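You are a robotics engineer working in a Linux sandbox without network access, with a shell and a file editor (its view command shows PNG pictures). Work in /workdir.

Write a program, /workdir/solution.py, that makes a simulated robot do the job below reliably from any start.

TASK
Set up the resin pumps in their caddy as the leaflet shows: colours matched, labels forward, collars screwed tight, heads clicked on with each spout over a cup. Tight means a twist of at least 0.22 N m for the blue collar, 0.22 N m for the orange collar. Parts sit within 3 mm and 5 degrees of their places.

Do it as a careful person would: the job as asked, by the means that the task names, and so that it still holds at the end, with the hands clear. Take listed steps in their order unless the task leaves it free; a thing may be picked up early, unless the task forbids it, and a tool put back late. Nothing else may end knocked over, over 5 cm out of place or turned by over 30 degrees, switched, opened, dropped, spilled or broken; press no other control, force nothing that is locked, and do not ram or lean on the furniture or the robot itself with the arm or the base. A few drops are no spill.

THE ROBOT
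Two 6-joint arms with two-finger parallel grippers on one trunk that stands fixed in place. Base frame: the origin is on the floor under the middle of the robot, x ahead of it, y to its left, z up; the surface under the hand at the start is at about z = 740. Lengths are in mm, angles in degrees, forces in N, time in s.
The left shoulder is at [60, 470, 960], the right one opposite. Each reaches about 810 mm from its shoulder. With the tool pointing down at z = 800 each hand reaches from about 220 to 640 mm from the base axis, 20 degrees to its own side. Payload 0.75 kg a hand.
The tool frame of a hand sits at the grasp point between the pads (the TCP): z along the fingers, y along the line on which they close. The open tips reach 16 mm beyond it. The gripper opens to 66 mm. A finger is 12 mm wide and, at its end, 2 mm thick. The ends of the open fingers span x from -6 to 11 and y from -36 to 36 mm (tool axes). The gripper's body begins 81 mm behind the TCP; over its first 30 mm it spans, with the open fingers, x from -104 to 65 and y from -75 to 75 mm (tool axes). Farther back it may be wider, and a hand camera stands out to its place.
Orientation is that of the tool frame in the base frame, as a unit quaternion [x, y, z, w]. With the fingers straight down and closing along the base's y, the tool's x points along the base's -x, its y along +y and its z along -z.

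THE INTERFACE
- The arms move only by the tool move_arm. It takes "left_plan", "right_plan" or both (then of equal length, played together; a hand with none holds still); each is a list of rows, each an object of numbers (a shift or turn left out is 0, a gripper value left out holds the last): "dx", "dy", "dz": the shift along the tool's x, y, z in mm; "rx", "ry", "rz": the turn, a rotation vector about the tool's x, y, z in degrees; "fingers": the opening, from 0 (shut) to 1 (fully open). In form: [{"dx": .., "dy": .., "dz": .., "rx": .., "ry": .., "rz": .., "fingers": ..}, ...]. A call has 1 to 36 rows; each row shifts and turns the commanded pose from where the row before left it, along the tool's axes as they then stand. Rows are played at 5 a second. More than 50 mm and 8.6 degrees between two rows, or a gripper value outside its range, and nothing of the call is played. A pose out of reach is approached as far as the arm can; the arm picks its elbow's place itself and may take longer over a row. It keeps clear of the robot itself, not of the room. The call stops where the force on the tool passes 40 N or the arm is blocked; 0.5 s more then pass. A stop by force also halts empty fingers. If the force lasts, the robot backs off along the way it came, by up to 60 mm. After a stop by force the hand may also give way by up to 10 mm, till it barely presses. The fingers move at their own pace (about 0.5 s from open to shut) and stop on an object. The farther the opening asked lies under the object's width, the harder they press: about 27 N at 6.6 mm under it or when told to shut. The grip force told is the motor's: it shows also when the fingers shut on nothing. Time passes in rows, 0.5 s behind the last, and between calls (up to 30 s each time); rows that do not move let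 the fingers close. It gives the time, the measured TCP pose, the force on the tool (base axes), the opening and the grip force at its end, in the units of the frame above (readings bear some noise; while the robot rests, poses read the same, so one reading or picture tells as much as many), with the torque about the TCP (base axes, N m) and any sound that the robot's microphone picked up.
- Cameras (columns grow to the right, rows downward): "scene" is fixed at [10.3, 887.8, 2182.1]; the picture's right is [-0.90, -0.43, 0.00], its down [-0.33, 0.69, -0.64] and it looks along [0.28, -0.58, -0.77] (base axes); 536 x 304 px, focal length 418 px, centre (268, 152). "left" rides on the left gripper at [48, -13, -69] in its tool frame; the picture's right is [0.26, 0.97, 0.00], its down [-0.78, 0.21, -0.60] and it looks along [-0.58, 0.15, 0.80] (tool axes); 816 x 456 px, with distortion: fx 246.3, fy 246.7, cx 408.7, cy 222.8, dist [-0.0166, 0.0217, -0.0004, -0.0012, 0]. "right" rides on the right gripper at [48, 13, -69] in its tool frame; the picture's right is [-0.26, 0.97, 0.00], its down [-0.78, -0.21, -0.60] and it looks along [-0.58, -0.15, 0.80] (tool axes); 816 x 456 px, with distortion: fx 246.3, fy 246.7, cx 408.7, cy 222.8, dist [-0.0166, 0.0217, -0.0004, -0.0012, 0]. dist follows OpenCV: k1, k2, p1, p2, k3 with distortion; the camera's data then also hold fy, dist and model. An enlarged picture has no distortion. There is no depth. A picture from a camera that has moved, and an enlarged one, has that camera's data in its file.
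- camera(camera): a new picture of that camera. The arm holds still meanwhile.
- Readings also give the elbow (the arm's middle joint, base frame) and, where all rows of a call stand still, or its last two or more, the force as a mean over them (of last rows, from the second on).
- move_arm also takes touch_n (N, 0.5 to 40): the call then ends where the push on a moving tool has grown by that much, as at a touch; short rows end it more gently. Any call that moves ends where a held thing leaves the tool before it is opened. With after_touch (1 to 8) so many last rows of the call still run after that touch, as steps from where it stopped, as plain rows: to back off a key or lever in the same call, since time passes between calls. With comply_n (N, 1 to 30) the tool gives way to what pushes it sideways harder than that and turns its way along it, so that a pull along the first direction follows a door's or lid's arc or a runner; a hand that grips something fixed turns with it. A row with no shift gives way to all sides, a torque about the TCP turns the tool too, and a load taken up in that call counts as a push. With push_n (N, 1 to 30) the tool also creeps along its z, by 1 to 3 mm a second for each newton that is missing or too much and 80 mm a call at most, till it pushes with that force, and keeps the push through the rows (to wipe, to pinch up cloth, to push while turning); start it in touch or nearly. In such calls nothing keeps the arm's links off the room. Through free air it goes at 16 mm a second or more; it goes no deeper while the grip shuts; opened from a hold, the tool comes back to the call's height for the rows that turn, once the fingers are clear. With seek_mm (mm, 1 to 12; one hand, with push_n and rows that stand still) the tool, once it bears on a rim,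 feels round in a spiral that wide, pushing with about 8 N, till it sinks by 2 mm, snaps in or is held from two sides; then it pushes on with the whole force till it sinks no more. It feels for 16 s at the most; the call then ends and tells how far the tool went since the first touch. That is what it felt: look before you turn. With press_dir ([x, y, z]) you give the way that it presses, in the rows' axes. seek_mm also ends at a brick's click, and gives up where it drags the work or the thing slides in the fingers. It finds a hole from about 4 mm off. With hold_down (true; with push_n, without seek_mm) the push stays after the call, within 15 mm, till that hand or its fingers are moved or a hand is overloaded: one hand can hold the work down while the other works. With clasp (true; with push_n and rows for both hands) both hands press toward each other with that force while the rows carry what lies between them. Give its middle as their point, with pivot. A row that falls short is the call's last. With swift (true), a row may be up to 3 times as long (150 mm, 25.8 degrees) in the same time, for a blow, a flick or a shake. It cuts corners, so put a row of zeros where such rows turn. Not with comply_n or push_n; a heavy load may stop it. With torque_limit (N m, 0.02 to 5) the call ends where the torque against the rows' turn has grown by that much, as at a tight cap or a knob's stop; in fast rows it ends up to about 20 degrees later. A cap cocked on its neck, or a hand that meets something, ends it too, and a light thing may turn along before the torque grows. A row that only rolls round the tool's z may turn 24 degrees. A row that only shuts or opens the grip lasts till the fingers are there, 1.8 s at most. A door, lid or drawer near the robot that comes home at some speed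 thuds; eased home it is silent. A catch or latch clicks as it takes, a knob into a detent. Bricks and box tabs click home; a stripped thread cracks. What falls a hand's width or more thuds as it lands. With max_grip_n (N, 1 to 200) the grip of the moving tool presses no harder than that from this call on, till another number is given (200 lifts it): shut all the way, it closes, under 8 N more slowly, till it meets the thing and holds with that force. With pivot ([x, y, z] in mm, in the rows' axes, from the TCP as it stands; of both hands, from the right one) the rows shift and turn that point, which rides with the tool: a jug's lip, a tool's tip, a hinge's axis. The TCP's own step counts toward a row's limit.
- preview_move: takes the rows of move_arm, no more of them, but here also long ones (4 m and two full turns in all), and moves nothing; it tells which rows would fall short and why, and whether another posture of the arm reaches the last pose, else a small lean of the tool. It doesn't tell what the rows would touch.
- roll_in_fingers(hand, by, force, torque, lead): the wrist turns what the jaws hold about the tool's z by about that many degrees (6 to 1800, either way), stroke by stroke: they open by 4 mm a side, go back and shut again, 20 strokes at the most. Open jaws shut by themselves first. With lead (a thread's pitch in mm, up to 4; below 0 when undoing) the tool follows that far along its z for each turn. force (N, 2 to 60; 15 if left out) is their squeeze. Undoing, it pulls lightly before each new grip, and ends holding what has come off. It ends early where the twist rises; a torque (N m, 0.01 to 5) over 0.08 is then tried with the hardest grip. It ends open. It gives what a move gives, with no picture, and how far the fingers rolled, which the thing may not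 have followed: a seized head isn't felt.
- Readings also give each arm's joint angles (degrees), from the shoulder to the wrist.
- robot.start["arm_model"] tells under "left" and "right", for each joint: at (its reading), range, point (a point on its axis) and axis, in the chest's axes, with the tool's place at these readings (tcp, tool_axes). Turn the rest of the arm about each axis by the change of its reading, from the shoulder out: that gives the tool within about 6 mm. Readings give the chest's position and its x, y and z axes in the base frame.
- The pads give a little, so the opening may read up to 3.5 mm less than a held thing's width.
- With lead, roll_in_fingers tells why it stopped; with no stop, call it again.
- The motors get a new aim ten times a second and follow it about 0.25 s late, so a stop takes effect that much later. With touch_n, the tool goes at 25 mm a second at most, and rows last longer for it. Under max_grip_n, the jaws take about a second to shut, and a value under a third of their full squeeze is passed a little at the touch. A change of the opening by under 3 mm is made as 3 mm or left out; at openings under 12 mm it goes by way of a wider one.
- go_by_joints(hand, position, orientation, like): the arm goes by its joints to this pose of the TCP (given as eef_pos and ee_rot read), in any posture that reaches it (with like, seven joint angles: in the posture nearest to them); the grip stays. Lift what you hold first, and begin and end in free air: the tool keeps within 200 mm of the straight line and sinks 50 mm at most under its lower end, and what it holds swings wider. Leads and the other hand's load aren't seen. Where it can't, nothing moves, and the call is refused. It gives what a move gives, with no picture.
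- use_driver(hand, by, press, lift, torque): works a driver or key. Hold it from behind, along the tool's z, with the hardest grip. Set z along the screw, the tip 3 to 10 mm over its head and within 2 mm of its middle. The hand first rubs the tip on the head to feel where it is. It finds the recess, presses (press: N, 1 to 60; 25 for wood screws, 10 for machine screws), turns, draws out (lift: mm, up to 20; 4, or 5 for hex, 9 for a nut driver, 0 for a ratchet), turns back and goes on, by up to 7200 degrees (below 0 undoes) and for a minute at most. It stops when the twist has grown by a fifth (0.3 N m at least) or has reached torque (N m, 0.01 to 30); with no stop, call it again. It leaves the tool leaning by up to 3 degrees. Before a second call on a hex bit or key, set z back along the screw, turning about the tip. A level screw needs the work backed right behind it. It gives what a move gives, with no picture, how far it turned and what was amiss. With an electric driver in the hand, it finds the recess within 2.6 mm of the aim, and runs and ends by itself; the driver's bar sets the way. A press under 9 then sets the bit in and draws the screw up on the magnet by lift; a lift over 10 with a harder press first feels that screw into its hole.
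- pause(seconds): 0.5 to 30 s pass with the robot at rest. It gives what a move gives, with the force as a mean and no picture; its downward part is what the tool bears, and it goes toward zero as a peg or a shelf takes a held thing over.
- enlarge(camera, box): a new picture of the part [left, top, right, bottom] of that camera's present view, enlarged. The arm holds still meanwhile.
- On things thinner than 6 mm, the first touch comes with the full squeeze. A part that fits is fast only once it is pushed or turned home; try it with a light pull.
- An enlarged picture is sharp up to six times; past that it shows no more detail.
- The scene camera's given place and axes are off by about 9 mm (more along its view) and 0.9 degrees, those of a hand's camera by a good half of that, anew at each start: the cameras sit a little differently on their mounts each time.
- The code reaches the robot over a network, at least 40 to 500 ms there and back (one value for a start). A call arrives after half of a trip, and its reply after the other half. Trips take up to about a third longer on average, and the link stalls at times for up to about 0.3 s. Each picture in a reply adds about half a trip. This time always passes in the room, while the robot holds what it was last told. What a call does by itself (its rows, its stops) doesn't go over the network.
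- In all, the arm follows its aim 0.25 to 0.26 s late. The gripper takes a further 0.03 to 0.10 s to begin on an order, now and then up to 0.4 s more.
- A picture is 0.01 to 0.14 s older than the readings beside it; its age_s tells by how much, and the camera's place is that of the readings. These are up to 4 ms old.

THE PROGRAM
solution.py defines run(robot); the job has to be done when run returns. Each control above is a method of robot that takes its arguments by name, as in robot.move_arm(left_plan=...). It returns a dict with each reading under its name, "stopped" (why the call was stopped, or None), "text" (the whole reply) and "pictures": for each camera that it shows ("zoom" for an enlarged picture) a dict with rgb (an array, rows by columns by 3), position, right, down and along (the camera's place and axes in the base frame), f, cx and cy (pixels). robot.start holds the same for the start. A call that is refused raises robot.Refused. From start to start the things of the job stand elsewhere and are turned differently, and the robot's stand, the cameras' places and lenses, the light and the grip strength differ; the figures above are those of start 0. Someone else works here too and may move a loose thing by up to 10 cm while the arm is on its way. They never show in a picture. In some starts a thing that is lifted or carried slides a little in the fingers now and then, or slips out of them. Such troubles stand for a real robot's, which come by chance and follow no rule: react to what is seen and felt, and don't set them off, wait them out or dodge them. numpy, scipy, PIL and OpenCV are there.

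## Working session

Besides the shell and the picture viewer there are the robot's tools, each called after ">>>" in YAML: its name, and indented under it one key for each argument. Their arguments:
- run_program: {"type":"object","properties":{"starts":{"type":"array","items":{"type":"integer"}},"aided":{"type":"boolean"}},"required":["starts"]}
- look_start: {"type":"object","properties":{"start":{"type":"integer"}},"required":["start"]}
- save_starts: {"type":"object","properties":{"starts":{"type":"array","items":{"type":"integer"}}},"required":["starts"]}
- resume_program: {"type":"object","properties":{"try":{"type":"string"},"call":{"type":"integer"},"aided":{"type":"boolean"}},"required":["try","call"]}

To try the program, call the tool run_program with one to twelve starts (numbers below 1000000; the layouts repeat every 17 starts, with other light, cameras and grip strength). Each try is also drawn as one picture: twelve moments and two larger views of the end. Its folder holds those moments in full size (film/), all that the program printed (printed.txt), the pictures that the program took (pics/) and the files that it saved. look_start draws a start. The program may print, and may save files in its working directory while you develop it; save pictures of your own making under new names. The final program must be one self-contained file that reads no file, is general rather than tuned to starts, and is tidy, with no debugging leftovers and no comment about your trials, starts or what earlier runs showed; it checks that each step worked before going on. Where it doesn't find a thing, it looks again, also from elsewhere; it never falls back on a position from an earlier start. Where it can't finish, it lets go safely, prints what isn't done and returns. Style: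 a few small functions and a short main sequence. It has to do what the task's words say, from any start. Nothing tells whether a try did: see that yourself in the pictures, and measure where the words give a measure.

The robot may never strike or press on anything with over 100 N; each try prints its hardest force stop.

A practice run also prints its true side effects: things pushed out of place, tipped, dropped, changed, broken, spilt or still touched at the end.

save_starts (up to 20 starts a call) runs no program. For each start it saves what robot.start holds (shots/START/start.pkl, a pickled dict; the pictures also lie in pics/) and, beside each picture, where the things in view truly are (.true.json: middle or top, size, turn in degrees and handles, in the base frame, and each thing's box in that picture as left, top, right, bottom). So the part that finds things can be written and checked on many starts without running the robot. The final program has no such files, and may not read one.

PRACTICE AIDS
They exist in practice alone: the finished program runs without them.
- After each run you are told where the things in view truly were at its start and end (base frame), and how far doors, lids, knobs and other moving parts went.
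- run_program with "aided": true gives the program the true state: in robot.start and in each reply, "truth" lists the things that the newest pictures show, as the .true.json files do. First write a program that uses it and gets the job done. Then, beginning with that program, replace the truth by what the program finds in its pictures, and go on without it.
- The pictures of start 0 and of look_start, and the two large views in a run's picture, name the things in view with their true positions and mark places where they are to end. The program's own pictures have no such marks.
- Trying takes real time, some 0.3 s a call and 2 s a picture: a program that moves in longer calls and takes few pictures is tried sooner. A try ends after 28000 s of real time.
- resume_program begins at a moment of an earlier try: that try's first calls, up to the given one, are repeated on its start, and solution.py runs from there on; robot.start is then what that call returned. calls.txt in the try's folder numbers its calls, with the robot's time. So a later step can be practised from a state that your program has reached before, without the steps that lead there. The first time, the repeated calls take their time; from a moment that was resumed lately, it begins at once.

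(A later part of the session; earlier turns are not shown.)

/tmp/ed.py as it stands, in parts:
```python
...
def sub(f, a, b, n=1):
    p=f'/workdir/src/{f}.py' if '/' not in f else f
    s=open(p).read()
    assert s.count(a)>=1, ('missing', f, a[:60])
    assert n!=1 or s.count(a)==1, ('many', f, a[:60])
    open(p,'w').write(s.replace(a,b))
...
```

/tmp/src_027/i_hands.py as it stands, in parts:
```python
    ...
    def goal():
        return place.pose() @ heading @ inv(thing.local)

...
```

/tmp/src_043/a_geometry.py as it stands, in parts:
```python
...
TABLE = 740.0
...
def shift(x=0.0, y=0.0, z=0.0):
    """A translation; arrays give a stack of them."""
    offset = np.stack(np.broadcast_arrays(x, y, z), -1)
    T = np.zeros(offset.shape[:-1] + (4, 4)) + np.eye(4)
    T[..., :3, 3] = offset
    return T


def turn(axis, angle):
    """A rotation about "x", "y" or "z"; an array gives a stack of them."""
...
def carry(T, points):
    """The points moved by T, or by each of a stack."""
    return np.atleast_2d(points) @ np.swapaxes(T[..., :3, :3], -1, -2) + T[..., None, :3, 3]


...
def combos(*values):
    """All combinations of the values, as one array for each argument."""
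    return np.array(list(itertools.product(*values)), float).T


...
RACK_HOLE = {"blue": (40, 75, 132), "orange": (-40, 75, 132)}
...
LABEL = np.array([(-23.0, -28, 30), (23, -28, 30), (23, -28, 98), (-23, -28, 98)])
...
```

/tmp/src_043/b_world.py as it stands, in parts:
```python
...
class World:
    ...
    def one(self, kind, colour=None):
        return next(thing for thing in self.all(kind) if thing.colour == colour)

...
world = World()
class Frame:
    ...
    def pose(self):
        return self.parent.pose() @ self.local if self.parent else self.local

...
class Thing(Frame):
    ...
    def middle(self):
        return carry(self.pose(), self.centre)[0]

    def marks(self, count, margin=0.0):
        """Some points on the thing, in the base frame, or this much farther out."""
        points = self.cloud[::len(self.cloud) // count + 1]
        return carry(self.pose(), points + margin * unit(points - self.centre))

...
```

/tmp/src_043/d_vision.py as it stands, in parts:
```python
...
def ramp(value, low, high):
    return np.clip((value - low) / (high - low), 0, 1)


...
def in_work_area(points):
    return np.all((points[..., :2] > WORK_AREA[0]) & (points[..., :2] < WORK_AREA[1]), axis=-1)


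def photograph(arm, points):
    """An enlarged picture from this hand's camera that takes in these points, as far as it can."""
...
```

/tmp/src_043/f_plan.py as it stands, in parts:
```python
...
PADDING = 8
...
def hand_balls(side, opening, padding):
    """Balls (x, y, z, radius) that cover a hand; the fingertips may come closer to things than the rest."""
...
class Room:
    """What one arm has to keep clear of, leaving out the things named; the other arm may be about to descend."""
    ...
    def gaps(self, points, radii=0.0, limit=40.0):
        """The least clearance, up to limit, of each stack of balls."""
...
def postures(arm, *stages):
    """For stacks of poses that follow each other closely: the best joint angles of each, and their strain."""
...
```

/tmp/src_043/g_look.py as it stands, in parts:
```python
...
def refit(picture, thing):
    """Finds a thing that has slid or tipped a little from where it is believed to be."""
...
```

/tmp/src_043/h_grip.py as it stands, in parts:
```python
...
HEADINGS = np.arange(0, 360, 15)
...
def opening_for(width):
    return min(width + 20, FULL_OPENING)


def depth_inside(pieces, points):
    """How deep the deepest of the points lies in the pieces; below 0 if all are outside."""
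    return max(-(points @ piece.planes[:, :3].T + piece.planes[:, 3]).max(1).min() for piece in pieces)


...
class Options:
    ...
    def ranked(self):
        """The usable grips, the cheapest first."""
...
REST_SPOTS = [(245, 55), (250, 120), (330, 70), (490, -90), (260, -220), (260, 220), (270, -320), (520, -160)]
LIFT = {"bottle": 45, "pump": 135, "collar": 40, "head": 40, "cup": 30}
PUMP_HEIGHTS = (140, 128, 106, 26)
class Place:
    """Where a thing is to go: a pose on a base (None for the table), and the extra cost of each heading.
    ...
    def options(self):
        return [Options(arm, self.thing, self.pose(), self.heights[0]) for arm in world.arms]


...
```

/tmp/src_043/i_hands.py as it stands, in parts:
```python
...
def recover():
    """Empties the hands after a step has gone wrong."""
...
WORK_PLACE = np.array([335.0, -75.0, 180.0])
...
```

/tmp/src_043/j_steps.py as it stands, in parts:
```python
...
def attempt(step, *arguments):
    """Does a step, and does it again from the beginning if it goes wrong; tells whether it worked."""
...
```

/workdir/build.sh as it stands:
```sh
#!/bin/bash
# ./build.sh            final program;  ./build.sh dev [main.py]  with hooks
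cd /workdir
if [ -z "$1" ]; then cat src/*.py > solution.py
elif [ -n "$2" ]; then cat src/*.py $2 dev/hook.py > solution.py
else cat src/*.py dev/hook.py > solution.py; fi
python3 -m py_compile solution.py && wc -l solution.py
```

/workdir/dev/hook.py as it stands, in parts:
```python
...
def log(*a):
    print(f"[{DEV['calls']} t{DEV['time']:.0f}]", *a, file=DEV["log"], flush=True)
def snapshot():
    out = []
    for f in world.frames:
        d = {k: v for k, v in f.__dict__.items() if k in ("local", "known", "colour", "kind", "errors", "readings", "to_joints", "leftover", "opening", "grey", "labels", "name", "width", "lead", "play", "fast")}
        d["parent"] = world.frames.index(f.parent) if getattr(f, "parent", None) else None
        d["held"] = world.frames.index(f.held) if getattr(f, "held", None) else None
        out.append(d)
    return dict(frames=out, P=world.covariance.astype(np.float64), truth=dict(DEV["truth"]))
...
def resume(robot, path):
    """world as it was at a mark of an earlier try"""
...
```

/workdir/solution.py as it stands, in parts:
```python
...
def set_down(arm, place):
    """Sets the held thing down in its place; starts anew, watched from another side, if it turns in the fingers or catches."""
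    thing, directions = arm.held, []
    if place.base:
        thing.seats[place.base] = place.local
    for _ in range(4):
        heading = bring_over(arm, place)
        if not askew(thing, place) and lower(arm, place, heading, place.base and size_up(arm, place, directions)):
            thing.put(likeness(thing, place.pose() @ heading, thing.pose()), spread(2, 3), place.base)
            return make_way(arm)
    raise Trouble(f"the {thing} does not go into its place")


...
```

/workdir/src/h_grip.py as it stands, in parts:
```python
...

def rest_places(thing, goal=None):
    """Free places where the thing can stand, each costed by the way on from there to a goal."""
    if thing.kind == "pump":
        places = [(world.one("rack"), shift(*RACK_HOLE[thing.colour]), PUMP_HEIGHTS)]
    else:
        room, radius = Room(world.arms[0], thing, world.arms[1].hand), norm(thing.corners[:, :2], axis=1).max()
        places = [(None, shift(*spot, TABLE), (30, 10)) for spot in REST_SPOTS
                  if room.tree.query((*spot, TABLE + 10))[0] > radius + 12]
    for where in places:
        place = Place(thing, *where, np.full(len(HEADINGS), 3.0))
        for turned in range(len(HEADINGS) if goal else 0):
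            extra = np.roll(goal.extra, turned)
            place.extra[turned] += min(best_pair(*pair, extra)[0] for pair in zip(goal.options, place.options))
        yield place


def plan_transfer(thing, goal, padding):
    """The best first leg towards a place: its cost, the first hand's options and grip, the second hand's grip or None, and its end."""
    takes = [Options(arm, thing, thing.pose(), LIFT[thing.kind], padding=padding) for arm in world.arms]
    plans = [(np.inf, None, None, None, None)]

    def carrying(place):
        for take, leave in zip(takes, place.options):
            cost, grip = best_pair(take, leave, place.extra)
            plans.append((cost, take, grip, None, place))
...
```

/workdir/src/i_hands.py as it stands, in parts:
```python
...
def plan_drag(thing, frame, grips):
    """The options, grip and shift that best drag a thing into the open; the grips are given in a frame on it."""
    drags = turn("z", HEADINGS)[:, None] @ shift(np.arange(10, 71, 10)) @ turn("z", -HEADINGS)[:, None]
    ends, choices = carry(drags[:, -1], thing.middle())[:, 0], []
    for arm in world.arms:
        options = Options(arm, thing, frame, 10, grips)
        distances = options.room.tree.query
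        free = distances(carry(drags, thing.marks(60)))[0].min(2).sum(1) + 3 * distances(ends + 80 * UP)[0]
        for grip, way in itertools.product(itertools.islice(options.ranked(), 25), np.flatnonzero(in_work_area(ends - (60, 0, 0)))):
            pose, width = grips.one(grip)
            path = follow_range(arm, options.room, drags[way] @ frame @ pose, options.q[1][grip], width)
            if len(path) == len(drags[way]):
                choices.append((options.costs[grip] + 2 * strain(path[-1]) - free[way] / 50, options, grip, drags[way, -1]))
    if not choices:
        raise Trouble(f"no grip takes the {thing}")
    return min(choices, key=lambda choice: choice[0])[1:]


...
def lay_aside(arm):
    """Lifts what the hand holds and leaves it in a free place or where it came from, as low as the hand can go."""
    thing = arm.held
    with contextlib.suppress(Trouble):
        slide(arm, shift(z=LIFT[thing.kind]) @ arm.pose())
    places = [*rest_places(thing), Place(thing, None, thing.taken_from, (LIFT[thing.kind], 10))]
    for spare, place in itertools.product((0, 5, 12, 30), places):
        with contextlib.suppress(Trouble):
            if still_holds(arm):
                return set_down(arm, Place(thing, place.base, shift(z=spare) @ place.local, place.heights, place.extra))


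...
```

```bash
cd /workdir; cat dev/mkres; cat dev/m_col.py; cat dev/ed.py; grep -n "LIES\b" src/*.py | head; grep -n "SYMMETRY =" src/*.py; grep -n "def likeness" -A10 src/*.py; grep -n "def in_work_area" -A4 src/*.py
```

```text
#!/bin/bash
# mkres RUN CALL|pNNN main.py : dev build that resumes from the mark at that call (or the state at a picture)
cd /workdir; python3 - "$@" <<'P'
import sys,base64,zlib,pickle
run,call,main=sys.argv[1:4]
d=pickle.load(open(f'runs/{run}/'+(call if call[0]=='p' else f's{int(call):03d}')+'.pkl','rb'));d.pop('jpg',0)
b=base64.b64encode(zlib.compress(pickle.dumps(d))).decode()
open('/tmp/res_main.py','w').write(f'\nimport base64, zlib\nSTATE = zlib.decompress(base64.b64decode("{b}"))\n'+open(main).read())
P
./build.sh dev /tmp/res_main.py

def run(robot):
    resume(robot, STATE)
    attempt(install, world.one("collar", "blue"), "blue")
import sys
def sub(f, a, b, n=1):
    p=f'/workdir/src/{f}.py' if '/' not in f else f
    s=open(p).read()
    assert s.count(a)>=1, ('missing', f, a[:60])
    assert n!=1 or s.count(a)==1, ('many', f, a[:60])
    open(p,'w').write(s.replace(a,b))
def between(f, a, b, new):
    """replace from start of a up to (not including) b; b=None: to the end"""
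    p=f'/workdir/src/{f}.py'; s=open(p).read(); i=s.index(a); j=s.index(b,i+1) if b else len(s)
    open(p,'w').write(s[:i]+new+s[j:])
src/e_find.py:7:LIES = {"bottle": [(0, 0), (90, 0), (62, 0)], "cup": [(0, 0), (83, 0), (180, 0)], "pump": [(95, 0)],
src/e_find.py:82:    for number, (pitch, roll) in enumerate(LIES.get(thing.kind, [(0, 0)])):
src/e_find.py:86:            yield number, turn("z", yaw) @ R, TABLE + 4 * (thing.kind in LIES) - carry(R, thing.corners)[:, 2].min()
src/e_find.py:169:    doubt = np.diag(spread(2 + thing.radius / 12, 7 if thing.kind in LIES else 3) ** 2)
src/e_find.py:206:    if thing.kind in LIES:
src/g_look.py:69:    if confirm(picture, thing) or thing.kind in LIES and refit(picture, thing):
src/i_hands.py:33:    thing.loosen(spread(5, 5) if thing.kind in LIES else FLAT / 5)
src/e_find.py:5:SYMMETRY = {"caddy": 360, "rack": 360, "board": 180,
src/e_find.py:192:def likeness(thing, T, wanted):
src/e_find.py-193-    """Of the poses that look the same as T, the one turned most like wanted."""
src/e_find.py-194-    relative, period = inv(T) @ wanted, SYMMETRY[thing.kind]
src/e_find.py-195-    angle = np.degrees(np.arctan2(relative[1, 0] - relative[0, 1], relative[0, 0] + relative[1, 1]))
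src/e_find.py-196-    return T @ turn("z", period * round(angle / period) if period else angle)
src/e_find.py-197-
src/e_find.py-198-
src/e_find.py-199-def adopt(fit):
src/e_find.py-200-    """Believes a discovered fit: as a refinement if it agrees with what was believed, else afresh."""
src/e_find.py-201-    picture, thing = fit.picture, fit.thing
src/e_find.py-202-    if thing.known:
src/d_vision.py:93:def in_work_area(points):
src/d_vision.py-94-    return np.all((points[..., :2] > WORK_AREA[0]) & (points[..., :2] < WORK_AREA[1]), axis=-1)
src/d_vision.py-95-
src/d_vision.py-96-
src/d_vision.py-97-def photograph(arm, points):
```

```bash
cd /workdir; python3 - <<'E'
import sys; sys.path.insert(0,'dev')
from ed import *
sub('h_grip','''def rest_places(thing, goal=None):
    """Free places where the thing can stand, each costed by the way on from there to a goal."""
    if thing.kind == "pump":
        places = [(world.one("rack"), shift(*RACK_HOLE[thing.colour]), PUMP_HEIGHTS)]
    else:
        room, radius = Room(world.arms[0], thing, world.arms[1].hand), norm(thing.corners[:, :2], axis=1).max()
        places = [(None, shift(*spot, TABLE), (30, 10)) for spot in REST_SPOTS
                  if room.tree.query((*spot, TABLE + 10))[0] > radius + 12]
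''','''def free_spots(thing, radius):
    room = Room(world.arms[0], thing, world.arms[1].hand)
    return [spot for spot in REST_SPOTS if room.tree.query((*spot, TABLE + 10))[0] > radius + 12]


def rest_places(thing, goal=None):
    """Free places where the thing can stand, each costed by the way on from there to a goal."""
    if thing.kind == "pump":
        places = [(world.one("rack"), shift(*RACK_HOLE[thing.colour]), PUMP_HEIGHTS)]
    else:
        places = [(None, shift(*spot, TABLE), (30, 10)) for spot in free_spots(thing, norm(thing.corners[:, :2], axis=1).max())]
''')
sub('h_grip','''def plan_transfer(thing, goal, padding):''','''def lying_places(arm):
    """Free places for the held thing, in whatever turn lets the hand bring it lowest."""
    thing, balls = arm.held, hand_balls(arm.side, round(opening_for(arm.width)), PADDING)
    heading, lean, roll = combos(range(0, 360, 45), range(0, 81, 20), range(0, 360, 45))
    tools = turn("z", heading) @ turn("y", 180 + lean) @ turn("z", roll)
    x, y, z = carry(tools @ thing.local, thing.centre)[:, 0].T
    lowest = np.minimum(carry(tools @ thing.local, thing.corners)[..., 2].min(1),
                        (carry(tools, balls[:, :3])[..., 2] - balls[:, 3]).min(1) - 5)
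    choices = []
    for spot in free_spots(thing, thing.radius):
        poses = shift(spot[0] - x, spot[1] - y, TABLE - lowest) @ tools
        costs = postures(arm, poses, shift(z=30) @ poses)[1] + (z - lowest) / 5
        choices += [(costs[k], poses[k] @ thing.local) for k in np.argsort(costs)[:6]]
    return [Place(thing, None, T, (30, 10)) for _, T in sorted(choices, key=lambda choice: choice[0])]


def plan_transfer(thing, goal, padding):''')
sub('i_hands','''    places = [*rest_places(thing), Place(thing, None, thing.taken_from, (LIFT[thing.kind], 10))]
''','''    places = [*rest_places(thing), Place(thing, None, thing.taken_from, (LIFT[thing.kind], 10)), *lying_places(arm)]
''')
E
cat > dev/m_lay.py <<'E'

def run(robot):
    resume(robot, STATE)
    refit(photograph(world.arms[0], world.one("head", "orange").marks(100, 12)), world.one("head", "orange"))
    recover()
    attempt(fit_head, world.one("head", "orange"))
E
grep -n "enlarge" runs/046_start1732/calls.txt | sed -n '168,171p'; grep -c preview runs/046_start1732/calls.txt; dev/mkres 046_start1732 p170 dev/m_lay.py
```

```text
569:569 1041.8 s enlarge
571:571 1048.8 s enlarge
574:574 1056.4 s enlarge
580:580 1072.3 s enlarge
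0
2593 solution.py
```

>>> resume_program:
  try: "046_start1732"
  call: 574
  aided: true

```text
start 1732: the program ran to its end; ended at 1060 s after 2 calls; force stops 0; side effects: pu head orange is still touched; picture: runs/047_start1732/film.png
truly, at the start (base frame, mm): pump caddy middle [517.0, -94.0, 760.0], turned -91.0 degrees; square resin bottle middle [668.0, 106.0, 791.0], turned -91.0 degrees; blue pump middle [603.0, -383.0, 830.0], turned -90.0 degrees; dosing cup middle [484.0, 243.0, 769.0], turned -18.0 degrees; square hardener bottle middle [614.0, 188.0, 812.0], turned -86.0 degrees; orange pump middle [602.0, -303.0, 830.0], turned -90.0 degrees; dosing cup middle [531.0, 63.0, 769.0], turned -89.0 degrees; blue collar middle [635.0, -234.0, 753.0], turned -159.0 degrees; blue pump head middle [357.0, -311.0, 752.0], turned 144.0 degrees; orange collar middle [592.0, -436.0, 757.0], turned 109.0 degrees; orange pump head middle [505.0, -456.0, 752.0], turned 31.0 degrees; pump board middle [528.0, -343.0, 806.0], turned -90.0 degrees
truly, at the end (base frame, mm): pump caddy middle [319.0, -75.0, 760.0], turned -179.0 degrees; square resin bottle middle [375.0, -103.0, 820.0], turned 180.0 degrees; dosing cup middle [483.0, 244.0, 769.0], turned -19.0 degrees; square hardener bottle middle [264.0, -104.0, 820.0], turned 179.0 degrees; orange pump middle [264.0, -104.0, 842.0], turned -61.0 degrees; blue collar middle [375.0, -103.0, 880.0], turned -13.0 degrees; blue pump head middle [374.0, -77.0, 921.0], turned -180.0 degrees; orange collar middle [264.0, -104.0, 880.0], turned 129.0 degrees; orange pump head middle [346.0, -59.0, 1090.0], turned -63.0 degrees; bottle board middle [504.0, 146.0, 744.0], turned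 -89.0 degrees
Traceback (most recent call last):
  File "solution.py", line 2589, in run
    try: _run(Spy(robot))
         ~~~~^^^^^^^^^^^^
  File "solution.py", line 2472, in run
    recover()
    ~~~~~~~^^
  File "solution.py", line 2547, in g
    try: r = f(*a, **k)
             ~^^^^^^^^^
  File "solution.py", line 2566, in recover
    return _recover()
  File "solution.py", line 2102, in recover
    lay_aside(arm)
    ~~~~~~~~~^^^^^
  File "solution.py", line 2093, in lay_aside
    return set_down(arm, Place(thing, place.base, shift(z=spare) @ place.local, place.heights, place.extra))
                                                  ~~~~~~~~~~~~~~~^~~~~~~~~~~~~
ValueError: matmul: Input operand 1 does not have enough dimensions (has 0, gufunc core with signature (n?,k),(k,m?)->(n?,m?) requires 1)
```

```bash
cd /workdir; sed -i 's/"lead", "play", "fast")/"lead", "play", "fast", "taken_from")/' dev/hook.py
cat > dev/m_lay.py <<'E'

def run(robot):
    resume(robot, STATE)
    head = world.one("head", "orange")
    head.taken_from = shift(0, 0, -400) @ head.pose()
    refit(photograph(world.arms[0], head.marks(100, 12)), head)
    recover()
    attempt(fit_head, head)
E
dev/mkres 046_start1732 p170 dev/m_lay.py
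```

```text
2595 solution.py
```

>>> resume_program:
  try: "046_start1732"
  call: 574
  aided: true

```text
start 1732: the program ran to its end; ended at 1199 s after 92 calls; force stops 0; side effects: none; picture: runs/048_start1732/film.png
truly, at the start (base frame, mm): pump caddy middle [517.0, -94.0, 760.0], turned -91.0 degrees; square resin bottle middle [668.0, 106.0, 791.0], turned -91.0 degrees; blue pump middle [603.0, -383.0, 830.0], turned -90.0 degrees; dosing cup middle [484.0, 243.0, 769.0], turned -18.0 degrees; square hardener bottle middle [614.0, 188.0, 812.0], turned -86.0 degrees; orange pump middle [602.0, -303.0, 830.0], turned -90.0 degrees; dosing cup middle [531.0, 63.0, 769.0], turned -89.0 degrees; blue collar middle [635.0, -234.0, 753.0], turned -159.0 degrees; blue pump head middle [357.0, -311.0, 752.0], turned 144.0 degrees; orange collar middle [592.0, -436.0, 757.0], turned 109.0 degrees; orange pump head middle [505.0, -456.0, 752.0], turned 31.0 degrees; pump board middle [528.0, -343.0, 806.0], turned -90.0 degrees
truly, at the end (base frame, mm): pump caddy middle [319.0, -75.0, 760.0], turned -179.0 degrees; square resin bottle middle [375.0, -103.0, 820.0], turned 180.0 degrees; blue pump middle [374.0, -103.0, 842.0], turned -26.0 degrees; dosing cup middle [483.0, 244.0, 769.0], turned -19.0 degrees; square hardener bottle middle [265.0, -104.0, 820.0], turned 180.0 degrees; orange pump middle [265.0, -104.0, 842.0], turned -60.0 degrees; dosing cup middle [529.0, 64.0, 769.0], turned -89.0 degrees; blue collar middle [375.0, -103.0, 880.0], turned -13.0 degrees; blue pump head middle [374.0, -77.0, 921.0], turned -180.0 degrees; orange collar middle [265.0, -104.0, 880.0], turned 129.0 degrees; orange pump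 head middle [265.0, -78.0, 921.0], turned 179.0 degrees; pump board middle [532.0, -356.0, 806.0], turned -88.0 degrees; bottle board middle [504.0, 146.0, 744.0], turned -89.0 degrees
```

```bash
cd /workdir; grep -v "cannot be set down as" runs/048_start1732/log.txt | grep -v ">> set_down" | sed -n 1,70p | cut -c1-170; grep -c "cannot be set" runs/048_start1732/log.txt; grep -n "heard" runs/048_start1732/log.txt | cut -c1-170
```

```text
[1 t0] PIC 1 left f 543
[1 t0] >> refit  orange head
[1 t0]   fused orange head q 0.87 seen 0.86 chi 0 err [3.  2.  0.3] tilt 92/92 yaw -41/-63
[1 t0] << refit 1
[1 t0] >> recover
[1 t0] 
NoneType: None

[2 t1060]     move_arm right 5 {} [336.5, -72.8, 1062.0] F [-1.1, 0.2, -5.0] w 14.8  
[3 t1065]     move_arm left 22 {} [270.0, 477.0, 993.2] F [5.3, -0.6, 1.5] w 44.2  
[4 t1072]     move_arm right 29 {} [240.5, -231.5, 807.7] F [-4.9, -3.4, 2.2] w 14.8  
[5 t1072] PIC 2 right f 444
[5 t1072]   fused orange head q 0.91 seen 0.97 chi 1 err [2.8 3.8 0.9] tilt 136/135 yaw 33/-46
[5 t1072] << settle 2.1
[6 t1072] PIC 3 right f 445
[6 t1072]   fused orange head q 0.93 seen 0.97 chi 0 err [2.8 3.8 0.9] tilt 136/135 yaw 33/-46
[7 t1073]     move_arm right 5 {} [240.2, -232.6, 787.3] F [1.7, 0.1, 3.0] w 14.8  
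[7 t1073] << settle 0.9
[8 t1073] PIC 4 right f 447
[8 t1073]   fused orange head q 0.94 seen 0.97 chi 0 err [2.2 3.6 0.6] tilt 136/135 yaw 34/-46
[8 t1073] >> ease_down right   0
[8 t1073]       fine [-0.2  0.3 -3. ] z 776.6
[9 t1075]     move_arm right 3 {} [239.7, -232.8, 784.0] F [0.7, -0.2, 2.5] w 14.8  
[9 t1075]       fine [ 0.1  0.4 -3. ] z 773.0
[10 t1076]     move_arm right 3 {} [238.2, -232.3, 780.8] F [-0.5, -0.4, 3.0] w 14.8  
[10 t1076]       fine [1.2 0.  0. ] z 769.8
[11 t1077]     move_arm right 3 {} [239.1, -232.3, 779.0] F [0.5, 0.9, 0.9] w 14.8  
[11 t1077]       fine [ 0.4  0.  -3. ] z 768.0
[12 t1078]     move_arm right 3 {} [239.2, -232.2, 778.8] F [-0.8, -1.3, 5.7] w 14.8  
[12 t1078]       fine [ 0.3 -0.  -3. ] z 767.8
[13 t1079]     move_arm right 3 {} [238.9, -231.9, 778.4] F [-1.1, -1.8, 11.4] w 14.8  
[14 t1081]     move_arm right 4 {} [239.1, -231.7, 778.3] F [3.3, 1.8, 4.3] w 14.8  
[14 t1081] << ease_down 0.2
[14 t1081] >> let_go right 35.1
[15 t1082]     move_arm right 2 {} [240.1, -231.2, 777.6] F [-0.6, 0.1, 0.4] w 35.0  
[16 t1084]     move_arm right 6 {} [269.5, -231.3, 813.8] F [-1.5, -0.7, -3.8] w 35.0  
[16 t1084] >> install orange head orange
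[16 t1084] >> locate orange head 1
[17 t1086]     move_arm right 7 {} [278.0, -222.3, 863.7] F [5.8, 4.8, -1.8] w 65.8  
[18 t1086] PIC 5 right f 1160
[18 t1086] >> refit  orange head
[18 t1086] << refit 0
[19 t1086] PIC 6 right f 370
[19 t1086]   fused orange head q 0.89 seen 1.00 chi 0 err [ 1.8  4.3 -0.4] tilt 179/180 yaw 34/-56
[20 t1086] PIC 7 right f 1145
[20 t1086]   fused orange head q 0.89 seen 1.00 chi 1 err [ 1.9  4.3 -0.2] tilt 179/180 yaw 34/-56
[20 t1086] SITS orange head [ 140.  -144.   179.6  -56.6]
[20 t1086] >> plan_transfer orange head  8
[20 t1086] << plan 8.0 right w17.0 h255 lean140 at[ 1.7  6.2 -5.7] w26.0 h345 lean-50 at[ 3.7 -1.  22.2] [ 267.6 -100.5  908.2] cpu 3.7
[20 t1086] >> pick_up orange head  
[21 t1096]     move_arm right 23 {} [262.5, -265.3, 805.3] F [1.0, 0.8, 2.1] w 37.0  
[21 t1096] << settle 2.5
[22 t1096] PIC 8 right f 834
[22 t1096]   fused orange head q 0.88 seen 0.78 chi 2 err [ 2.2  3.4 -0.5] tilt 179/180 yaw 34/-56
[23 t1098]     move_arm right 5 {} [255.1, -258.6, 787.9] F [2.5, 0.7, 2.2] w 37.0  
[23 t1098] << settle 0.7
[24 t1098] PIC 9 right f 700
[24 t1098]   fused orange head q 0.90 seen 0.69 chi 1 err [ 2.4  3.3 -0.5] tilt 179/180 yaw 34/-56
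[24 t1098] << settle 1.4
[25 t1100]     move_arm right 5 {} [241.7, -247.9, 770.3] F [0.2, -0.9, 3.8] w 37.0  
[25 t1100] << settle 1.4
[25 t1100]       fine [ 1.   0.2 -0.3] z 770.2
[26 t1101]     move_arm right 3 {} [242.4, -247.2, 769.9] F [1.6, -0.4, 2.4] w 37.0  
[27 t1102]     move_arm right 2 {'max_grip_n': 200} [242.3, -246.7, 769.9] F [3.0, 1.5, 2.2] w 15.4  
[28 t1104]     move_arm right 7 {} [241.9, -248.2, 808.9] F [4.3, 3.0, -5.1] w 15.4  
[29 t1104] PIC 10 right f 522
[29 t1104]   fused orange head q 0.92 seen 0.41 chi 0 err [ 3.5  3.1 -1.1] tilt 179/179 yaw 34/-57
[29 t1104] >> hand_over right  26.0
[30 t1109]     move_arm right 20 {} [361.3, 33.8, 1022.4] F [-7.0, -7.2, -1.0] w 15.4  
[31 t1109] PIC 11 right f 517
5
200:[86 t1190]     move_arm right 7 {} [272.4, -103.7, 950.4] F [-4.2, -4.8, 21.5] w 15.1  heard: snap
```

```bash
cd /workdir; python3 - <<'E'
import re
for run in ('046_start1714','046_start1705','046_start1718'):
    L=open(f'runs/{run}/log.txt').read().split('\n')
    last=-9
    for i,l in enumerate(L):
        if '!!' in l and i-last>4 and ('hold of' in l or 'straight' in l):
            print('-----',run)
            j=max(k for k in range(i) if '<< plan' in L[k] or '>> aim_spout' in L[k]); print(L[j][:170])
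            for m in L[max(j+1,i-17):i+1]:
                if 'PIC' not in m and '>> ' not in m: print(m[:140])
        if '!!' in l: last=i
E
```

```text
----- 046_start1714
[159 t274] << plan 17.2 left w27.4 h150 lean-60 at[ -7.5   4.3 124. ] w56.0 h180 lean70 at[ 0.  0. 80.] [ 391.7 -107.7  756. ] cpu 2.9
[162 t286] << settle 3.8
[163 t286]   fused blue bottle q 0.88 seen 0.92 chi 8 err [-1.7  7.3 -0.5] tilt 90/90 yaw 160/-12
[164 t288]     move_arm left 5 {} [677.9, 303.9, 798.5] F [-8.4, 2.4, 9.7] w 46.3  
[165 t289]     move_arm left 4 {} [678.1, 302.9, 797.4] F [0.6, 2.1, 9.1] w 45.8  
[165 t289] << settle 6.9
[166 t289]   fused blue bottle q 0.90 seen 0.90 chi 2 err [-1.8  7.3 -0.4] tilt 90/90 yaw 153/-12
[167 t290]     move_arm left 3 {} [667.5, 291.4, 784.4] F [4.5, 0.8, 6.6] w 46.3  
[168 t292]     move_arm left 6 {} [670.3, 296.3, 786.8] F [-0.4, -1.4, -2.8] w 47.0  
[168 t292] << settle 8.5
[169 t294]     move_arm left 6 {} [686.4, 290.4, 784.0] F [-14.8, 3.4, 11.5] w 47.0  
[170 t295]     move_arm left 4 {} [687.7, 291.2, 784.3] F [7.1, 2.4, 15.3] w 47.0  
[170 t295] << settle 12.7
[171 t296]     move_arm left 2 {} [687.8, 291.2, 784.4] F [6.5, 3.1, 14.1] w 47.0  
[172 t298]     move_arm left 7 {} [664.8, 310.7, 800.0] F [14.6, -0.7, -5.5] w 47.0  
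[172 t298] !! pick_up the fingers did not get hold of the blue bottle
----- 046_start1714
[265 t434] << plan 17.1 left w27.4 h150 lean-80 at[ -8.5   4.9 120.7] w56.0 h180 lean70 at[ 0.  0. 80.] [ 394.  -107.8  755.8] cpu 2.7
[271 t448]       fine [-1.8  1.4  0.4] z 774.9
[272 t450]     move_arm left 3 {} [683.1, 278.1, 776.3] F [0.8, 0.8, 1.2] w 47.0  
[272 t450]       fine [-1.4  1.1  0.8] z 774.4
[273 t451]     move_arm left 3 {} [680.8, 279.9, 774.4] F [-4.5, 1.9, 1.5] w 47.0  
[274 t452]     move_arm left 2 {'max_grip_n': 200} [681.2, 279.6, 774.8] F [0.2, 0.4, 1.0] w 27.4  
[275 t454]     move_arm left 9 {} [678.3, 278.3, 814.2] F [13.5, -2.5, -8.6] w 27.1  
[276 t454]   fused blue bottle q 0.86 seen 0.67 chi 0 err [-0.5  6.9 -1. ] tilt 69/70 yaw 84/-3
[276 t454] << refit 1
[277 t464]     move_arm left 35 {} [334.9, 52.1, 1140.9] F [8.1, -7.6, 0.1] w 26.4  
[278 t464]   fused blue bottle q 0.90 seen 0.70 chi 0 err [ 3.   5.1 -0.2] tilt 43/43 yaw -41/-148
[278 t464] << refit 1
[279 t470]     move_arm right 18 {} [361.4, 1.9, 1094.5] F [-4.9, -11.6, -2.2] w 65.8  
[279 t470] !! settle the right arm cannot go straight there
----- 046_start1705
[634 t1185] << plan 8.2 right w17.0 h240 lean150 at[ 1.3  2.2 -2.3] w26.0 h345 lean-40 at[ 3.1 -0.8 22.8] [ 280.9 -103.1  908.3] cpu 3.7
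[635 t1194]     move_arm right 10 {} [458.7, -535.4, 805.1] F [-0.9, 0.0, 2.5] w 37.1  
[635 t1194] << settle 2.2
[636 t1194]   fused orange head q 0.96 seen 0.58 chi 1 err [-7.9 -1.1  1.5] tilt 180/180 yaw 74/-16
[637 t1195]     move_arm right 5 {} [452.3, -536.5, 787.5] F [2.6, 0.5, 2.6] w 37.1  
[637 t1195] << settle 2.0
[638 t1195]   fused orange head q 0.96 seen 0.57 chi 1 err [-7.9 -1.3  1.5] tilt 180/180 yaw 74/-16
[638 t1195] << settle 1.5
[639 t1197]     move_arm right 5 {} [440.4, -540.1, 764.7] F [2.3, 0.2, 2.0] w 37.1  
[639 t1197] << settle 1.9
[639 t1197]       fine [-1.4  0.4  0.3] z 768.0
[640 t1198]     move_arm right 3 {} [438.8, -539.4, 764.2] F [0.4, 0.6, 2.1] w 37.1  
[641 t1199]     move_arm right 2 {'max_grip_n': 200} [438.3, -539.5, 764.3] F [0.7, 0.4, 1.7] w 0.0  
[642 t1201]     move_arm right 2 {} [437.7, -539.6, 763.7] F [3.9, -0.1, 1.3] w 37.1  
[643 t1202]     move_arm right 6 {} [458.4, -533.6, 799.6] F [-1.6, -0.5, -5.1] w 37.1  
[643 t1202] !! pick_up the fingers did not get hold of the orange head
----- 046_start1718
[608 t1184] << plan 8.1 right w17.0 h90 lean150 at[-0.  -2.5 -2.3] w26.0 h345 lean-40 at[ 3.1 -0.8 22.8] [ 270.6 -102.3  907.2] cpu 5.5
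[611 t1196]   fused orange head q 0.88 seen 1.00 chi 2 err [-8.4  1.4  0.4] tilt 177/180 yaw -17/-107
[612 t1198]     move_arm right 5 {} [383.1, -493.0, 788.9] F [2.1, 1.3, 3.4] w 37.0  
[612 t1198] << settle 1.8
[613 t1198]   fused orange head q 0.88 seen 0.93 chi 2 err [-8.4  1.3  0.4] tilt 177/180 yaw -17/-107
[613 t1198] << settle 1.9
[614 t1200]     move_arm right 5 {} [379.3, -504.7, 765.4] F [1.8, 1.3, 3.2] w 37.0  
[614 t1200] << settle 1.4
[614 t1200]       fine [-0.2 -1.   0.6] z 766.9
[615 t1202]     move_arm right 3 {} [377.7, -506.6, 765.6] F [-0.4, -0.9, 2.9] w 37.0  
[615 t1202]       fine [1.2 0.4 0.3] z 767.2
[616 t1203]     move_arm right 3 {} [378.8, -506.5, 765.4] F [-1.4, 0.8, 3.6] w 37.0  
[617 t1204]     move_arm right 2 {'max_grip_n': 200} [378.9, -507.1, 765.1] F [0.1, 0.1, 3.5] w 0.0  
[618 t1206]     move_arm right 2 {} [378.4, -507.6, 764.9] F [-1.3, -1.6, 2.9] w 37.0  
[619 t1208]     move_arm right 6 {} [386.2, -485.4, 802.3] F [-0.7, -0.8, -4.5] w 37.0  
[619 t1208] !! pick_up the fingers did not get hold of the orange head
```

```bash
cd /workdir; python3 - <<'E'
import sys; sys.path.insert(0,'dev')
from ed import *
sub('j_steps','''    for _ in range(4):
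        try:
            step(*arguments)''','''    for _ in range(6):
        try:
            step(*arguments)''')
E
awk 'length>128 {print FILENAME":"FNR": "$0}' src/*.py; ./build.sh; python3 - <<'E'
import ast,re,collections
s=open('/workdir/solution.py').read(); t=ast.parse(s)
names=collections.Counter(re.findall(r'[A-Za-z_]\w*',s))
for n in ast.walk(t):
    if isinstance(n,(ast.FunctionDef,ast.ClassDef)) and names[n.name]<2: print('unused def',n.name)
    if isinstance(n,ast.Name) and isinstance(n.ctx,ast.Store) and names[n.id]<2: print('unused',n.id,n.lineno)
    if isinstance(n,ast.FunctionDef):
        body={m.id for m in ast.walk(n) if isinstance(m,ast.Name) and isinstance(m.ctx,ast.Load)}
        for a in n.args.args:
            if a.arg not in body and a.arg!='self': print('unused arg',n.name,a.arg)
        for m in ast.walk(n):
            if isinstance(m,ast.Name) and isinstance(m.ctx,ast.Store) and m.id not in body and m.id!='_': print('unused local',n.name,m.id)
L=sorted(((n.end_lineno-n.lineno+1,n.name) for n in ast.walk(t) if isinstance(n,ast.FunctionDef)),reverse=True); print(len(L),L[:8])
E
```

```text
src/e_find.py:153:             _, turns, shifts, errors = cv2.solvePnPGeneric(LABEL, np.roll(corners, first, 0), lens, None, flags=cv2.SOLVEPNP_SQPNP)
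src/e_find.py:185:     """Whether a thing at T would rest on the table or something low, not on a bottle's neck, and not stick through the leaflet."""
src/f_plan.py:167:     """Postures that show target from about this distance and slant, unlike the directions named: each (cost, posture) beats the last."""
src/h_grip.py:46:         if HEADINGS[heading] % step[kind] or depth_inside(hands[width[kind]], carry(inv(grips.poses[heading, kind]), thing.cloud)) > -1.6:
src/h_grip.py:141:         ways = take.grips.poses[tuple(np.transpose(firsts))][:, :3, 2], leave.grips.poses[tuple(np.transpose(list(seconds)))][:, :3, 2]
src/h_grip.py:216:     """The best first leg towards a place: its cost, the first hand's options and grip, the second hand's grip or None, and its end."""
src/i_hands.py:49:     """Measures how the held thing sits in the fingers; gives whether it showed, and the picture, which takes in these points too."""
src/i_hands.py:211:     """Lowers the held thing into its place, looking at both on the way; if it tips or catches, lifts it again and gives False."""
src/i_hands.py:247:         for grip, way in itertools.product(itertools.islice(options.ranked(), 25), np.flatnonzero(in_work_area(ends - (60, 0, 0)))):
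src/i_hands.py:269:     """Sets the fingertips on a thing, or into its hole, and drags it; they stand a little apart, so that shutting them frees it."""
src/i_hands.py:370:         cost = (8 * np.maximum(ramp(gaps, 30, 0) - ramp(gaps[0], 30, 0) * (gaps[0] < 20) / 2, 0).max() ** 2 + 4 * ramp(gaps, 30, 0).mean()
src/i_hands.py:371:                 + norm(np.diff(stops, axis=0) * (1, 1, 1.5), axis=1).sum() / 150 + norm((stops[-1] - WORK_PLACE) / (15, 20, 8)) ** 2)
2464 solution.py
unused def run
unused def __str__
243 [(31, '__init__'), (30, 'plan_transfer'), (28, 'ease_down'), (25, 'drag_caddy'), (23, 'route'), (22, 'discover'), (21, 'likely_spots'), (20, 'best_handover')]
```

```bash
cd /workdir; python3 - <<'E'
import sys; sys.path.insert(0,'dev')
from ed import *
sub('e_find','''            _, turns, shifts, errors = cv2.solvePnPGeneric(LABEL, np.roll(corners, first, 0), lens, None, flags=cv2.SOLVEPNP_SQPNP)''',
'''            _, turns, shifts, errors = cv2.solvePnPGeneric(LABEL, np.roll(corners, first, 0), lens, None,
                                                           flags=cv2.SOLVEPNP_SQPNP)''')
sub('e_find','''"""Whether a thing at T would rest on the table or something low, not on a bottle's neck, and not stick through the leaflet."""''',
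'''"""Whether a thing at T would rest on the table or something low, not on a bottle's neck nor through the leaflet."""''')
sub('f_plan','''"""Postures that show target from about this distance and slant, unlike the directions named: each (cost, posture) beats the last."""''',
'''"""Ever better (cost, posture) that show target from about this distance and slant, unlike the directions named."""''')
sub('h_grip','''        if HEADINGS[heading] % step[kind] or depth_inside(hands[width[kind]], carry(inv(grips.poses[heading, kind]), thing.cloud)) > -1.6:
''','''        in_hand = inv(grips.poses[heading, kind])
        if HEADINGS[heading] % step[kind] or depth_inside(hands[width[kind]], carry(in_hand, thing.cloud)) > -1.6:
''')
sub('h_grip','''        ways = take.grips.poses[tuple(np.transpose(firsts))][:, :3, 2], leave.grips.poses[tuple(np.transpose(list(seconds)))][:, :3, 2]
''','''        ways = [np.array([take.grips.poses[grip][:3, 2] for grip in grips]) for grips in (firsts, seconds)]
''')
sub('h_grip','''"""The best first leg towards a place: its cost, the first hand's options and grip, the second hand's grip or None, and its end."""''',
'''"""The best first leg towards a place: cost, the first hand's options and grip, the second's grip or None, and its end."""''')
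sub('i_hands','''"""Measures how the held thing sits in the fingers; gives whether it showed, and the picture, which takes in these points too."""''',
'''"""Measures how the held thing sits in the fingers; gives whether it showed, and a picture with these points too."""''')
sub('i_hands','''"""Lowers the held thing into its place, looking at both on the way; if it tips or catches, lifts it again and gives False."""''',
'''"""Lowers the held thing into its place, looking on the way; if it tips or catches, lifts it and gives False."""''')
sub('i_hands','''    ends, choices = carry(drags[:, -1], thing.middle())[:, 0], []
''','''    ends, choices = carry(drags[:, -1], thing.middle())[:, 0], []
    ways = np.flatnonzero(in_work_area(ends - (60, 0, 0)))
''')
sub('i_hands','''itertools.islice(options.ranked(), 25), np.flatnonzero(in_work_area(ends - (60, 0, 0)))):''','''itertools.islice(options.ranked(), 25), ways):''')
sub('i_hands','''"""Sets the fingertips on a thing, or into its hole, and drags it; they stand a little apart, so that shutting them frees it."""''',
'''"""Drags a thing with the fingertips on it or in its hole; they stand a little apart, so that shutting frees it."""''')
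sub('i_hands','''        cost = (8 * np.maximum(ramp(gaps, 30, 0) - ramp(gaps[0], 30, 0) * (gaps[0] < 20) / 2, 0).max() ** 2 + 4 * ramp(gaps, 30, 0).mean()
                + norm(np.diff(stops, axis=0) * (1, 1, 1.5), axis=1).sum() / 150 + norm((stops[-1] - WORK_PLACE) / (15, 20, 8)) ** 2)
''','''        tight, length = ramp(gaps, 30, 0), norm(np.diff(stops, axis=0) * (1, 1, 1.5), axis=1).sum()
        cost = (8 * np.maximum(tight - tight[0] * (gaps[0] < 20) / 2, 0).max() ** 2 + 4 * tight.mean()
                + length / 150 + norm((stops[-1] - WORK_PLACE) / (15, 20, 8)) ** 2)
''')
E
grep -n "Options(arm, self.thing\|takes = \[Options" src/h_grip.py; awk 'length>128 {print FILENAME":"FNR}' src/*.py; ./build.sh dev; cp -r src /tmp/src_049
```

```text
178:        return [Options(arm, self.thing, self.pose(), self.heights[0]) for arm in world.arms]
218:    takes = [Options(arm, thing, thing.pose(), LIFT[thing.kind], padding=padding) for arm in world.arms]
2588 solution.py
```

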